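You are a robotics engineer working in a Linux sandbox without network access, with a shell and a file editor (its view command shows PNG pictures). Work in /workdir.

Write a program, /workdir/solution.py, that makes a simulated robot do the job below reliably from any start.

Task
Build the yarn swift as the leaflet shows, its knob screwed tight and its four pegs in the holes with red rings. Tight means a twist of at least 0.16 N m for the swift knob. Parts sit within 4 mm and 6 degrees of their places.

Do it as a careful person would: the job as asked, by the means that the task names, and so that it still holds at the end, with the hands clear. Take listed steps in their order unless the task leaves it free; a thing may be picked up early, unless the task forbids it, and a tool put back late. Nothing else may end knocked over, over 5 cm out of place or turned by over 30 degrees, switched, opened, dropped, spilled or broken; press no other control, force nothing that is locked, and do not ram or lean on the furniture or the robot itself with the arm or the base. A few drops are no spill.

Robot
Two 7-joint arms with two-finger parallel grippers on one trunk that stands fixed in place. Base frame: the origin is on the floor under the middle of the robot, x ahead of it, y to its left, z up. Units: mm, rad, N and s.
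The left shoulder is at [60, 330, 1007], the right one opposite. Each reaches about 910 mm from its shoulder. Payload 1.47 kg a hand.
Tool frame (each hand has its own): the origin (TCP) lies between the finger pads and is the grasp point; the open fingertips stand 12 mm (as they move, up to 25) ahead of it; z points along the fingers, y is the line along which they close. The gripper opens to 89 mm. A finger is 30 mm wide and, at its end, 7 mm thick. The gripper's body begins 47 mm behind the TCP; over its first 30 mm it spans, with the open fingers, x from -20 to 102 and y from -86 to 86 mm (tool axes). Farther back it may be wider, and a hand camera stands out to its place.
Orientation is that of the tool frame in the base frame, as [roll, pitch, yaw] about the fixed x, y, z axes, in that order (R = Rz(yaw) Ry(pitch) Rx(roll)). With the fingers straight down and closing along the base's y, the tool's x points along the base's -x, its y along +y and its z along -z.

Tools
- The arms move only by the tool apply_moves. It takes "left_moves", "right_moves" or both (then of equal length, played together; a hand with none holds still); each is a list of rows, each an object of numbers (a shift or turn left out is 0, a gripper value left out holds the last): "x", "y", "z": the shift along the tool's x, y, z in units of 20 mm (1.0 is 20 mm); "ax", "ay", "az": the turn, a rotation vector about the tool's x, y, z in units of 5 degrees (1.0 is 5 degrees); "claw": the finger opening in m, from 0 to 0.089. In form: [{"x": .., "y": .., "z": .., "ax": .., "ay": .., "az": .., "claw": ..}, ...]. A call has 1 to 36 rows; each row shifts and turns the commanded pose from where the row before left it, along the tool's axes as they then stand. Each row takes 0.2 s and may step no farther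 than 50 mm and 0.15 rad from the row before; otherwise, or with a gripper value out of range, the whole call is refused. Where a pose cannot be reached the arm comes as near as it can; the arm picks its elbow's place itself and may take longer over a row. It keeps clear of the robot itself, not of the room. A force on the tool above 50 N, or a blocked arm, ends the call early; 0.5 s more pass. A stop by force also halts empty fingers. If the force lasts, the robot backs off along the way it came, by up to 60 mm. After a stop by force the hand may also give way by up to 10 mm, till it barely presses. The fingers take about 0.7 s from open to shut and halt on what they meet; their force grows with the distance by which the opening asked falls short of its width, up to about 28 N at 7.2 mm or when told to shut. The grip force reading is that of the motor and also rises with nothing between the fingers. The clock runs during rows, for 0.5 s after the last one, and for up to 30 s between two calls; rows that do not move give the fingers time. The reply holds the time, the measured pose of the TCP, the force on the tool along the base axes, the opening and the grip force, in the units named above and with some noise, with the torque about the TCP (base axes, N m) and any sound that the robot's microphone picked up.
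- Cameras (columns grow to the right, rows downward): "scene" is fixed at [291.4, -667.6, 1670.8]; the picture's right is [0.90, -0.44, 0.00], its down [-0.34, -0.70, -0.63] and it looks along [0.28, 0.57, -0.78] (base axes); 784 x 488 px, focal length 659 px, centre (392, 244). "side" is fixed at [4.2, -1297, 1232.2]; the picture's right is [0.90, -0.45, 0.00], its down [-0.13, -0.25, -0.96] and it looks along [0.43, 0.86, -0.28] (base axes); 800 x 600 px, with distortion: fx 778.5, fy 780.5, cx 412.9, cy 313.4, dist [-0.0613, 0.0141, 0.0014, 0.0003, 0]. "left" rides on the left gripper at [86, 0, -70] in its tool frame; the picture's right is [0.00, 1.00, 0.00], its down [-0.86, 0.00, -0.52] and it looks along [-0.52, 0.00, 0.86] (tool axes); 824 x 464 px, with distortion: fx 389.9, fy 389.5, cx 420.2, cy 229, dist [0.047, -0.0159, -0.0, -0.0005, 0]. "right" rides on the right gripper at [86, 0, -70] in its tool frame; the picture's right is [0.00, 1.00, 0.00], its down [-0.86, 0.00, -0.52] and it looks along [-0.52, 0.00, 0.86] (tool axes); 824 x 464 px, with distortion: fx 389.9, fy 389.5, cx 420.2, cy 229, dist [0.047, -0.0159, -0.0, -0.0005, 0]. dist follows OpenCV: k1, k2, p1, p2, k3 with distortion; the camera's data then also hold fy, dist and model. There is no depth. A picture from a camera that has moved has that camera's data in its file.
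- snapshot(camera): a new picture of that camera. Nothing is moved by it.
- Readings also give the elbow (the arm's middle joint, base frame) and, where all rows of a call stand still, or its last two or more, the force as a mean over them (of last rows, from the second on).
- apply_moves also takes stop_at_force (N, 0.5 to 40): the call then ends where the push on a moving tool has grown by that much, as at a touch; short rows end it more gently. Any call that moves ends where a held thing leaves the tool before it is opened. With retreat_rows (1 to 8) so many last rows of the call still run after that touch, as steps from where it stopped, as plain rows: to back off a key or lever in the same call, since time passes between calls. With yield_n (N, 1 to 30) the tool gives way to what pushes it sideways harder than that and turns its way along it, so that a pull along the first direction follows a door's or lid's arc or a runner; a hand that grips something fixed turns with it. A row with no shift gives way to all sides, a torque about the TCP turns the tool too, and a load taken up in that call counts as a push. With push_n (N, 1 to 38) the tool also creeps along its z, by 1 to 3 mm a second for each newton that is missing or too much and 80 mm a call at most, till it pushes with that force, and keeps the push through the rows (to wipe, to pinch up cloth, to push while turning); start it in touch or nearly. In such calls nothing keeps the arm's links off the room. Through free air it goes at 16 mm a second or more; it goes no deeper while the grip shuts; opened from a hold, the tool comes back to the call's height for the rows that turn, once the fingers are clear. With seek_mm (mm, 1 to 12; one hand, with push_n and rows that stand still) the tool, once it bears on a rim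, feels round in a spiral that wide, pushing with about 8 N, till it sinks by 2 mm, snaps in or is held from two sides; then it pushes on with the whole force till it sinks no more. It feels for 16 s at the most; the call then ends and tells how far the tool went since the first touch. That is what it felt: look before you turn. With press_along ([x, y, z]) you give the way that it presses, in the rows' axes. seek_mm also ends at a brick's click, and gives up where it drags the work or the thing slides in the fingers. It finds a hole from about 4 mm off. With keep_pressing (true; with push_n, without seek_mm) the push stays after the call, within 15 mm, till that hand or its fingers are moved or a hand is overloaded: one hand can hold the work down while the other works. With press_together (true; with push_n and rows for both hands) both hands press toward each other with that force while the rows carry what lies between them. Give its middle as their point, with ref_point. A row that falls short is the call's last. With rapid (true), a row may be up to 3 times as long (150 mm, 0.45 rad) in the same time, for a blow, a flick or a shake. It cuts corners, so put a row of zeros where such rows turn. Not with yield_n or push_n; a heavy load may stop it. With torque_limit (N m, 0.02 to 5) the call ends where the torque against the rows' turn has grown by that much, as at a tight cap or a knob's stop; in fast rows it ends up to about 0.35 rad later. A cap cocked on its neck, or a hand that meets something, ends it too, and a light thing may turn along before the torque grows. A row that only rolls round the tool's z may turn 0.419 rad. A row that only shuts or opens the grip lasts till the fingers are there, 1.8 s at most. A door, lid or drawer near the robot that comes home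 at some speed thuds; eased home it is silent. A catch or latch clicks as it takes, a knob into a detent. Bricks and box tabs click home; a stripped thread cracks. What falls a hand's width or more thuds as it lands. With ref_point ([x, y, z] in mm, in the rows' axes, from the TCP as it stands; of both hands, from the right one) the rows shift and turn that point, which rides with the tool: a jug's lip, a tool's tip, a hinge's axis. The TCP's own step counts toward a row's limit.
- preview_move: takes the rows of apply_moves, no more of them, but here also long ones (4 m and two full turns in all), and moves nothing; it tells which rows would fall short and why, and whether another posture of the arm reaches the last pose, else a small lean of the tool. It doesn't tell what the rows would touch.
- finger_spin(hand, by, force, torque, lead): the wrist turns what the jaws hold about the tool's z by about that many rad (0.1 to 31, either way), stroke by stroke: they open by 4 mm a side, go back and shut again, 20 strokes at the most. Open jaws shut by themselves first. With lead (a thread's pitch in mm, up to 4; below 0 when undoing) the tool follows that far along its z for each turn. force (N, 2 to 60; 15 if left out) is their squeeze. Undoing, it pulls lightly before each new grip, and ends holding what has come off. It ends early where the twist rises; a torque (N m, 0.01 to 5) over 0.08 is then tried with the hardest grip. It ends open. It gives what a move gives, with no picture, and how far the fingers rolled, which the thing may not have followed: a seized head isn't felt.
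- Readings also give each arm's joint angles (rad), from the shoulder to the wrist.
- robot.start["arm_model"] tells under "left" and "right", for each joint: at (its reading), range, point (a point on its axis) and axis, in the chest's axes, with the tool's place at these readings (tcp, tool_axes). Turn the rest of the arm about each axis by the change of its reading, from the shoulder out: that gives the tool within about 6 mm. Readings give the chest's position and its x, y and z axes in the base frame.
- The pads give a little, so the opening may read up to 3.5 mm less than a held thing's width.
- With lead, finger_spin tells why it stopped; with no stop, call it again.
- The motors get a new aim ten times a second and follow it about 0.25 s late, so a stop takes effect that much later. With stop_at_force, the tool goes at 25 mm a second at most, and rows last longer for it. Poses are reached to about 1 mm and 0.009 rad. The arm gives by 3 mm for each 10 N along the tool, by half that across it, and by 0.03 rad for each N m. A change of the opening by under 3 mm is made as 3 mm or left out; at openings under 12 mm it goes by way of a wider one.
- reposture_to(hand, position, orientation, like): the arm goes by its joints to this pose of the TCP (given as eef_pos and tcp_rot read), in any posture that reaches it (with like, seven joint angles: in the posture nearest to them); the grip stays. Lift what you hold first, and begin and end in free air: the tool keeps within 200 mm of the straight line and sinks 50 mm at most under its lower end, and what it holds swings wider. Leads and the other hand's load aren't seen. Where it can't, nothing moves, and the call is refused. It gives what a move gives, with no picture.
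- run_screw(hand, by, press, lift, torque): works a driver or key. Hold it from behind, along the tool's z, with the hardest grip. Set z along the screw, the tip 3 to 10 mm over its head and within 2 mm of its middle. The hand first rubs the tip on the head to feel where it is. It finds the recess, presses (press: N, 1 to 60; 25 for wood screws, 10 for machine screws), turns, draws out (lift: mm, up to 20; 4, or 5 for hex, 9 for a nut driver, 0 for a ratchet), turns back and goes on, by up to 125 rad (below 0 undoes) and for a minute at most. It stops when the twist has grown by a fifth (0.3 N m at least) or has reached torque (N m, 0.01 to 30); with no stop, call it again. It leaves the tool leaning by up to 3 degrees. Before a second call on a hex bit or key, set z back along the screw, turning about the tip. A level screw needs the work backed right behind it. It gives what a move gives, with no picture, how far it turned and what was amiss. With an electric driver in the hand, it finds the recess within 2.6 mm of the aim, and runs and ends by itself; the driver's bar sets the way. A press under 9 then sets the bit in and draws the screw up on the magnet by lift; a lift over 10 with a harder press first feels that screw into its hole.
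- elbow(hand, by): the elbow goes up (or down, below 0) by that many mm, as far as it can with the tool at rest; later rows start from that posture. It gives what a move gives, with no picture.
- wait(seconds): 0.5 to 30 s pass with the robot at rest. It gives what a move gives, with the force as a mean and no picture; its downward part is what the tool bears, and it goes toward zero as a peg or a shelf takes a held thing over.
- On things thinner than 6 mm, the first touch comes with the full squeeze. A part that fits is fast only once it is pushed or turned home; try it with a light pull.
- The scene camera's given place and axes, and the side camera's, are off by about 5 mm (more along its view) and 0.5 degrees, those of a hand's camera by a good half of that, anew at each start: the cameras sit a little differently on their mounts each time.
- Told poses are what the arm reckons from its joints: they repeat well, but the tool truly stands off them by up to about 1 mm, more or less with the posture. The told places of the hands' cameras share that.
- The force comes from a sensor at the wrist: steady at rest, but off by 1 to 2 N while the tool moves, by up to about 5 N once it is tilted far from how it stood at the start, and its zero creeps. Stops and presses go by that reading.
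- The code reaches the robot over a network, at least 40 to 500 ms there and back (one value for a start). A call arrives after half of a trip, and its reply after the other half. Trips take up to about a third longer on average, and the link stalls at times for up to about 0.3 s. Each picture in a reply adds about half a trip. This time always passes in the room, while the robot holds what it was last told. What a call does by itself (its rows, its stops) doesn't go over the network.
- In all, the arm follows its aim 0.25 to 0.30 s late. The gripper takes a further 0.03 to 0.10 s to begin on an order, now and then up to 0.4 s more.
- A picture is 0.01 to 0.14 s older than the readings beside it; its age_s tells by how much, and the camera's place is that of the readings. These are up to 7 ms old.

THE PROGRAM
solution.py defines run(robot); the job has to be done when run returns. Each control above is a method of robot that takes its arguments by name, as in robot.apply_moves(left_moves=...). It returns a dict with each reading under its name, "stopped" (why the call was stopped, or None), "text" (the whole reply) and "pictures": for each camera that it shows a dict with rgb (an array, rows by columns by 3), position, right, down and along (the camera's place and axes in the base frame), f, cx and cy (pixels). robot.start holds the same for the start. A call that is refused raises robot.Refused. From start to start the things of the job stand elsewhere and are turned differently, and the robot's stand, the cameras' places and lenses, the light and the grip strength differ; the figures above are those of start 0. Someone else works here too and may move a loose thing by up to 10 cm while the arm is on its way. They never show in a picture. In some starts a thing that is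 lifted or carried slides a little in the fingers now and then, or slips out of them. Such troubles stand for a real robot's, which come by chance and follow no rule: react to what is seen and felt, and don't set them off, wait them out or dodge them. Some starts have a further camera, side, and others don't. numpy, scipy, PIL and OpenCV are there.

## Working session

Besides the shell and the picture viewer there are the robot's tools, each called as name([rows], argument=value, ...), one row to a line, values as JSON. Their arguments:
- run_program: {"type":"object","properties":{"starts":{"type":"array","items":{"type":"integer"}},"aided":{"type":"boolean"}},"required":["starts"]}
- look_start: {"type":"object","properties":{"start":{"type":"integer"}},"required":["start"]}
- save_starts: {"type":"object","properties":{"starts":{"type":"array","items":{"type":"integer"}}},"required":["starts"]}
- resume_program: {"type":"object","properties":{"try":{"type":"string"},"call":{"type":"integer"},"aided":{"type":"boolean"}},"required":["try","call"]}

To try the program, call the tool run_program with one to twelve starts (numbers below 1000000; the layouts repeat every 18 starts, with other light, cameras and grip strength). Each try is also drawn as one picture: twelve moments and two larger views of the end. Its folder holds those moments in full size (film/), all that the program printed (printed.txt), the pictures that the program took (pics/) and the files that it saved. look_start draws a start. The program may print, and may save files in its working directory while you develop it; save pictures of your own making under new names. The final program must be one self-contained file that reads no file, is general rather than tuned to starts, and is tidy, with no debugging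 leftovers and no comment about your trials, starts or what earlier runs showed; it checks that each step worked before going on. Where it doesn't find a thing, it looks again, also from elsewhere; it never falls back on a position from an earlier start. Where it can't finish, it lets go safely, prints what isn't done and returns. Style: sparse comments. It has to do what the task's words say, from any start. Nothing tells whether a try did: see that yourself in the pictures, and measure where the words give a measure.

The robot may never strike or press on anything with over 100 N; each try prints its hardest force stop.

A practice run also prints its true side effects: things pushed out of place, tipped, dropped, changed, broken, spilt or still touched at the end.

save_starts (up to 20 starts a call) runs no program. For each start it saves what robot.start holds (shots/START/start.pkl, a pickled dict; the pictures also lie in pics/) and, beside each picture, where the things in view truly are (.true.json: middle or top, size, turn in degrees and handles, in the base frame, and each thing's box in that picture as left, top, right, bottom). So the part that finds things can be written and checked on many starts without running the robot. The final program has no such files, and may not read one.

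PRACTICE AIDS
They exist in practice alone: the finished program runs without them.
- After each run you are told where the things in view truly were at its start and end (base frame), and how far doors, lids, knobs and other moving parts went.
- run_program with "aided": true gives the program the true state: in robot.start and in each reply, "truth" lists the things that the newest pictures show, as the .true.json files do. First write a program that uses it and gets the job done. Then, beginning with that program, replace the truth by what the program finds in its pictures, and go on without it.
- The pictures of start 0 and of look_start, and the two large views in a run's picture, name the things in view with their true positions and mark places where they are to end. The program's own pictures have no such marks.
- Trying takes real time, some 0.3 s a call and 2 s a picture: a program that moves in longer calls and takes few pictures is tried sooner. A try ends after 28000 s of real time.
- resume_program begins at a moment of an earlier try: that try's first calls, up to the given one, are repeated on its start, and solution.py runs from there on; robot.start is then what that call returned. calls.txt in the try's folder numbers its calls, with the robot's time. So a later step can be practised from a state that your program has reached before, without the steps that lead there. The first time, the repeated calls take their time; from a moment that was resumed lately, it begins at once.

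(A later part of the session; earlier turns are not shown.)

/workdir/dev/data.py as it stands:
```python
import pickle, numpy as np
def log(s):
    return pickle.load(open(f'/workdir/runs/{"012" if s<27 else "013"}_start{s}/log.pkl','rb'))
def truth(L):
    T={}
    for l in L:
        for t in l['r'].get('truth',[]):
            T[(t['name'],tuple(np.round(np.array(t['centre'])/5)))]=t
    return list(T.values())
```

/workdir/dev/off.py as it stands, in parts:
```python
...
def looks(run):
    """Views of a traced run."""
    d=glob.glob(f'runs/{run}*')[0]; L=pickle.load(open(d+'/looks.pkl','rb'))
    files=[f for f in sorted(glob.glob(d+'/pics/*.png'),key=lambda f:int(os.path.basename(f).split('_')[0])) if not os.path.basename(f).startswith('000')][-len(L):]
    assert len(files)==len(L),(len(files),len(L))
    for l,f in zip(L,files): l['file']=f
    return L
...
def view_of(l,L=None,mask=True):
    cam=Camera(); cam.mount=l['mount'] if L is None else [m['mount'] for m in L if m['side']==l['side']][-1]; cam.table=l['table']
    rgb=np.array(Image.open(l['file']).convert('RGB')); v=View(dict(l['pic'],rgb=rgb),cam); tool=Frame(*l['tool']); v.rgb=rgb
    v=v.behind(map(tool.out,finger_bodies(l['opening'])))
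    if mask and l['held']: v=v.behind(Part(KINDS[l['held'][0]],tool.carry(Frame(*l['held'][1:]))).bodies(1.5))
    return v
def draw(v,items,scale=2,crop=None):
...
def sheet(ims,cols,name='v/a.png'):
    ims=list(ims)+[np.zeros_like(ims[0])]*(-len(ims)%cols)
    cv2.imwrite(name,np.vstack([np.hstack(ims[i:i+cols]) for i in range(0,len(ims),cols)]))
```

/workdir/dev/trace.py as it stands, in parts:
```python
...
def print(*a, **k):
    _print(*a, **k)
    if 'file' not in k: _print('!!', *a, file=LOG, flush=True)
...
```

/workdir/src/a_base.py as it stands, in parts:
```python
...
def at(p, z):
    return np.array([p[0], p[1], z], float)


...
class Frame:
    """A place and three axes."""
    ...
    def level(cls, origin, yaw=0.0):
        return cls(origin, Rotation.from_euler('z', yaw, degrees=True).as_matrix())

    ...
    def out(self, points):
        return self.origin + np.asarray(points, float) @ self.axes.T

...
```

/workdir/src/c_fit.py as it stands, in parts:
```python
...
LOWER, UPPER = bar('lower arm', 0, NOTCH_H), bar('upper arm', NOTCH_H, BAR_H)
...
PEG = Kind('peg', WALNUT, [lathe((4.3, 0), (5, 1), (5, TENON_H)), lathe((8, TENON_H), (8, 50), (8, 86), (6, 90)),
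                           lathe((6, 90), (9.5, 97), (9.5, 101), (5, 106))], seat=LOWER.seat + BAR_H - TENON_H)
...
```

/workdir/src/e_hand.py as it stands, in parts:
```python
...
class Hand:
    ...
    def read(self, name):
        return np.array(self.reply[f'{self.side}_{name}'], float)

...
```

```bash
cd /workdir; cat runs/02[78]_*/trace.txt runs/031_*/trace.txt | grep "'lead': 1} [a-z]" | sed "s/.*'lead': 1} //; s/fingers rolled.*strokes: [0-9]*//" | sort | uniq -c | sort -rn | head -30; grep -n -B3 -A3 "stands peg" runs/031_start56/trace.txt | grep -B6 -A1 'not seen' | cut -c1-200; cat runs/031_*/trace.txt | grep stands | awk '{k=$2; v[k]=v[k]" "$NF} END{for(k in v)print k,v[k]}'; grep -c unwind runs/031_*/trace.txt | tr '\n' ' '; cat dev/t15.py
```

```text
     25 the twist at the wrist rose to the torque asked for 
      8 the jaws are shut, and hold nothing 
      2 the grip shut on nothing 
325-  #246 673s l [ 398.4  478.5 1041.6] F [0.3 0.3 0.1] op 32.9   
--
356-  #273 725s r [ 702.1 -129.2  917. ] F [ 0.1 -0.1 -0.1] op 32.9   
357-  pic 43 call 275  j [ 0.2  0.8  0.1  1.  -0.1  1.3 -0.7]
358-    fit lower arm 1 [633.2 -34.8 767.7] -51.5 moved [ 0.1 -0.   0.8] lean 0.0 160/229
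359:    stands peg [33] [132] 0.22
360-!! The peg is not seen in its seat.
361-  #276 731s r [ 401.2 -480.8 1040.2] F [-0.1 -0.2 -0. ] op 32.9   
lower  0.76 0.78 0.82 0.74 0.82 0.77 0.74 0.86 0.78 0.80 0.83 0.78
upper  0.71 0.69 0.67 0.60 0.78 0.66 0.63 0.63 0.77 0.75 0.75
bearing  0.74 0.80 0.76 0.76 0.77 0.79 0.69 0.77 0.77 0.77 0.75 0.77
knob  0.82 0.81 0.87 0.81 0.73 0.81 0.76 0.80 0.82 0.76
peg  0.66 0.60 0.66 0.22 0.68 0.38 0.67 0.57 0.18 0.23 0.15 0.20 0.38 0.35 0.62 0.68 0.17 0.21 0.20 0.12 0.18 0.18 0.20 0.13 0.21 0.18 0.19 0.13 0.17 0.18 0.21 0.13 0.18 0.17 0.19 0.16 0.59 0.66 0.67 0.65 0.67 0.66 0.45 0.67 0.64 0.63 0.67 0.43 0.62 0.67 0.66 0.64 0.68 0.40 0.65 0.63 0.66 0.42 0.55 0.68 0.67 0.63 0.69 0.52
runs/031_start55/trace.txt:0 runs/031_start56/trace.txt:0 runs/031_start57/trace.txt:1 runs/031_start58/trace.txt:0 runs/031_start59/trace.txt:2 runs/031_start60/trace.txt:0 runs/031_start61/trace.txt:0 runs/031_start62/trace.txt:0 runs/031_start63/trace.txt:0 runs/031_start64/trace.txt:0 runs/031_start65/trace.txt:0 runs/031_start66/trace.txt:0 exec(open('dev/off.py').read())
_fit=fit; REC=[]
def fit(views,shape,frame,slack,reach):
    o=_fit(views,shape,frame,slack,reach)
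    if hasattr(shape,"__self__") and slack is not NUDGED:
        pv=[_fit([v],shape,o[0],(2,2,FIXED,FIXED,FIXED,FIXED),3)[1:] for v in views]
        r=sorted([m/(n+15) for m,n in pv],reverse=True)
        REC.append((shape.__self__,o,r[0],np.mean(r[:2]),np.mean(r[:3]),sum(m for m,n in pv)/sum(n for m,n in pv)))
    return o
S={};out={}
for s in range(18,36):
    t0=time.time(); REC.clear()
    L=log(s); T=truth(L); C={'left':Camera(),'right':Camera()}
    V=[mkview(l['pic'],C[l['cam']]) for tag in ('inner','far','outer','cal') for l in L if l['tag'].startswith(tag)]
    z=np.median([e[1,2] for v in V for e in bar_ends(v)])-BAR_H; bars=spot_bars(V,z)
    B=Bench(); B.z=calibrate(V,bars[:2]); B.take_stock(V[:6]); out[s-18]=B
    if len(B.parts)!=9: print(s,[p.kind.name for p in B.parts])
    for k,(f,met,vis),*r in REC:
        key={'lower arm':'lower','upper arm':'upper','bearing ring':'ring'}.get(k.name,k.name)
        d=min(apart(np.array(t['centre']),f.origin) for t in T if key in t['name'])
        S.setdefault((k.name,bool(d<6)),[]).append((met/max(vis,1),*r))
for k,v in sorted(S.items()):
    v=np.array(v); print(k,len(v),*[np.percentile(c,[0,10,50] if k[1] else [50,90,100]) for c in v.T])
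print(time.time()-t0)
```

```bash
cd /workdir; cat > dev/t19.py <<'EOF'
UPTO='g'
exec(open('dev/off.py').read())
L=looks('031_start56'); l=L[42]; v=view_of(l)
f=Frame.level([633.2,-34.8,767.7],-51.5)
print([(t['name'],t['centre'],t['yaw'],t['tilt']) for t in l['truth'] if 'swift' in t['name']], l['swift'])
sheet([draw(v,[(LOWER.shape,f),(PEG.shape,Frame(at(f.out([117,0,0]),l['z']+PEG.seat)))],1.6)],1)
EOF
python3 dev/t19.py
```

```text
[('swift base', [633.0, -35.0, 758.0], 90.0, 0), ('lower swift arm', [633.0, -36.0, 776.0], -51.0, 0), ('upper swift arm', [632.0, -36.0, 776.0], 39.0, 0), ('swift peg', [706.0, -128.0, 825.0], -64.0, 1), ('swift peg', [540.0, -110.0, 826.0], 1.0, 1), ('swift peg', [722.0, 39.0, 825.0], -113.0, 3), ('swift peg', [559.0, 56.0, 826.0], -84.0, 1), ('swift knob', [633.0, -35.0, 796.0], -127.0, 0)] (array([633.14, -34.7 , 720.84]), np.float64(36.0610023706907))
```

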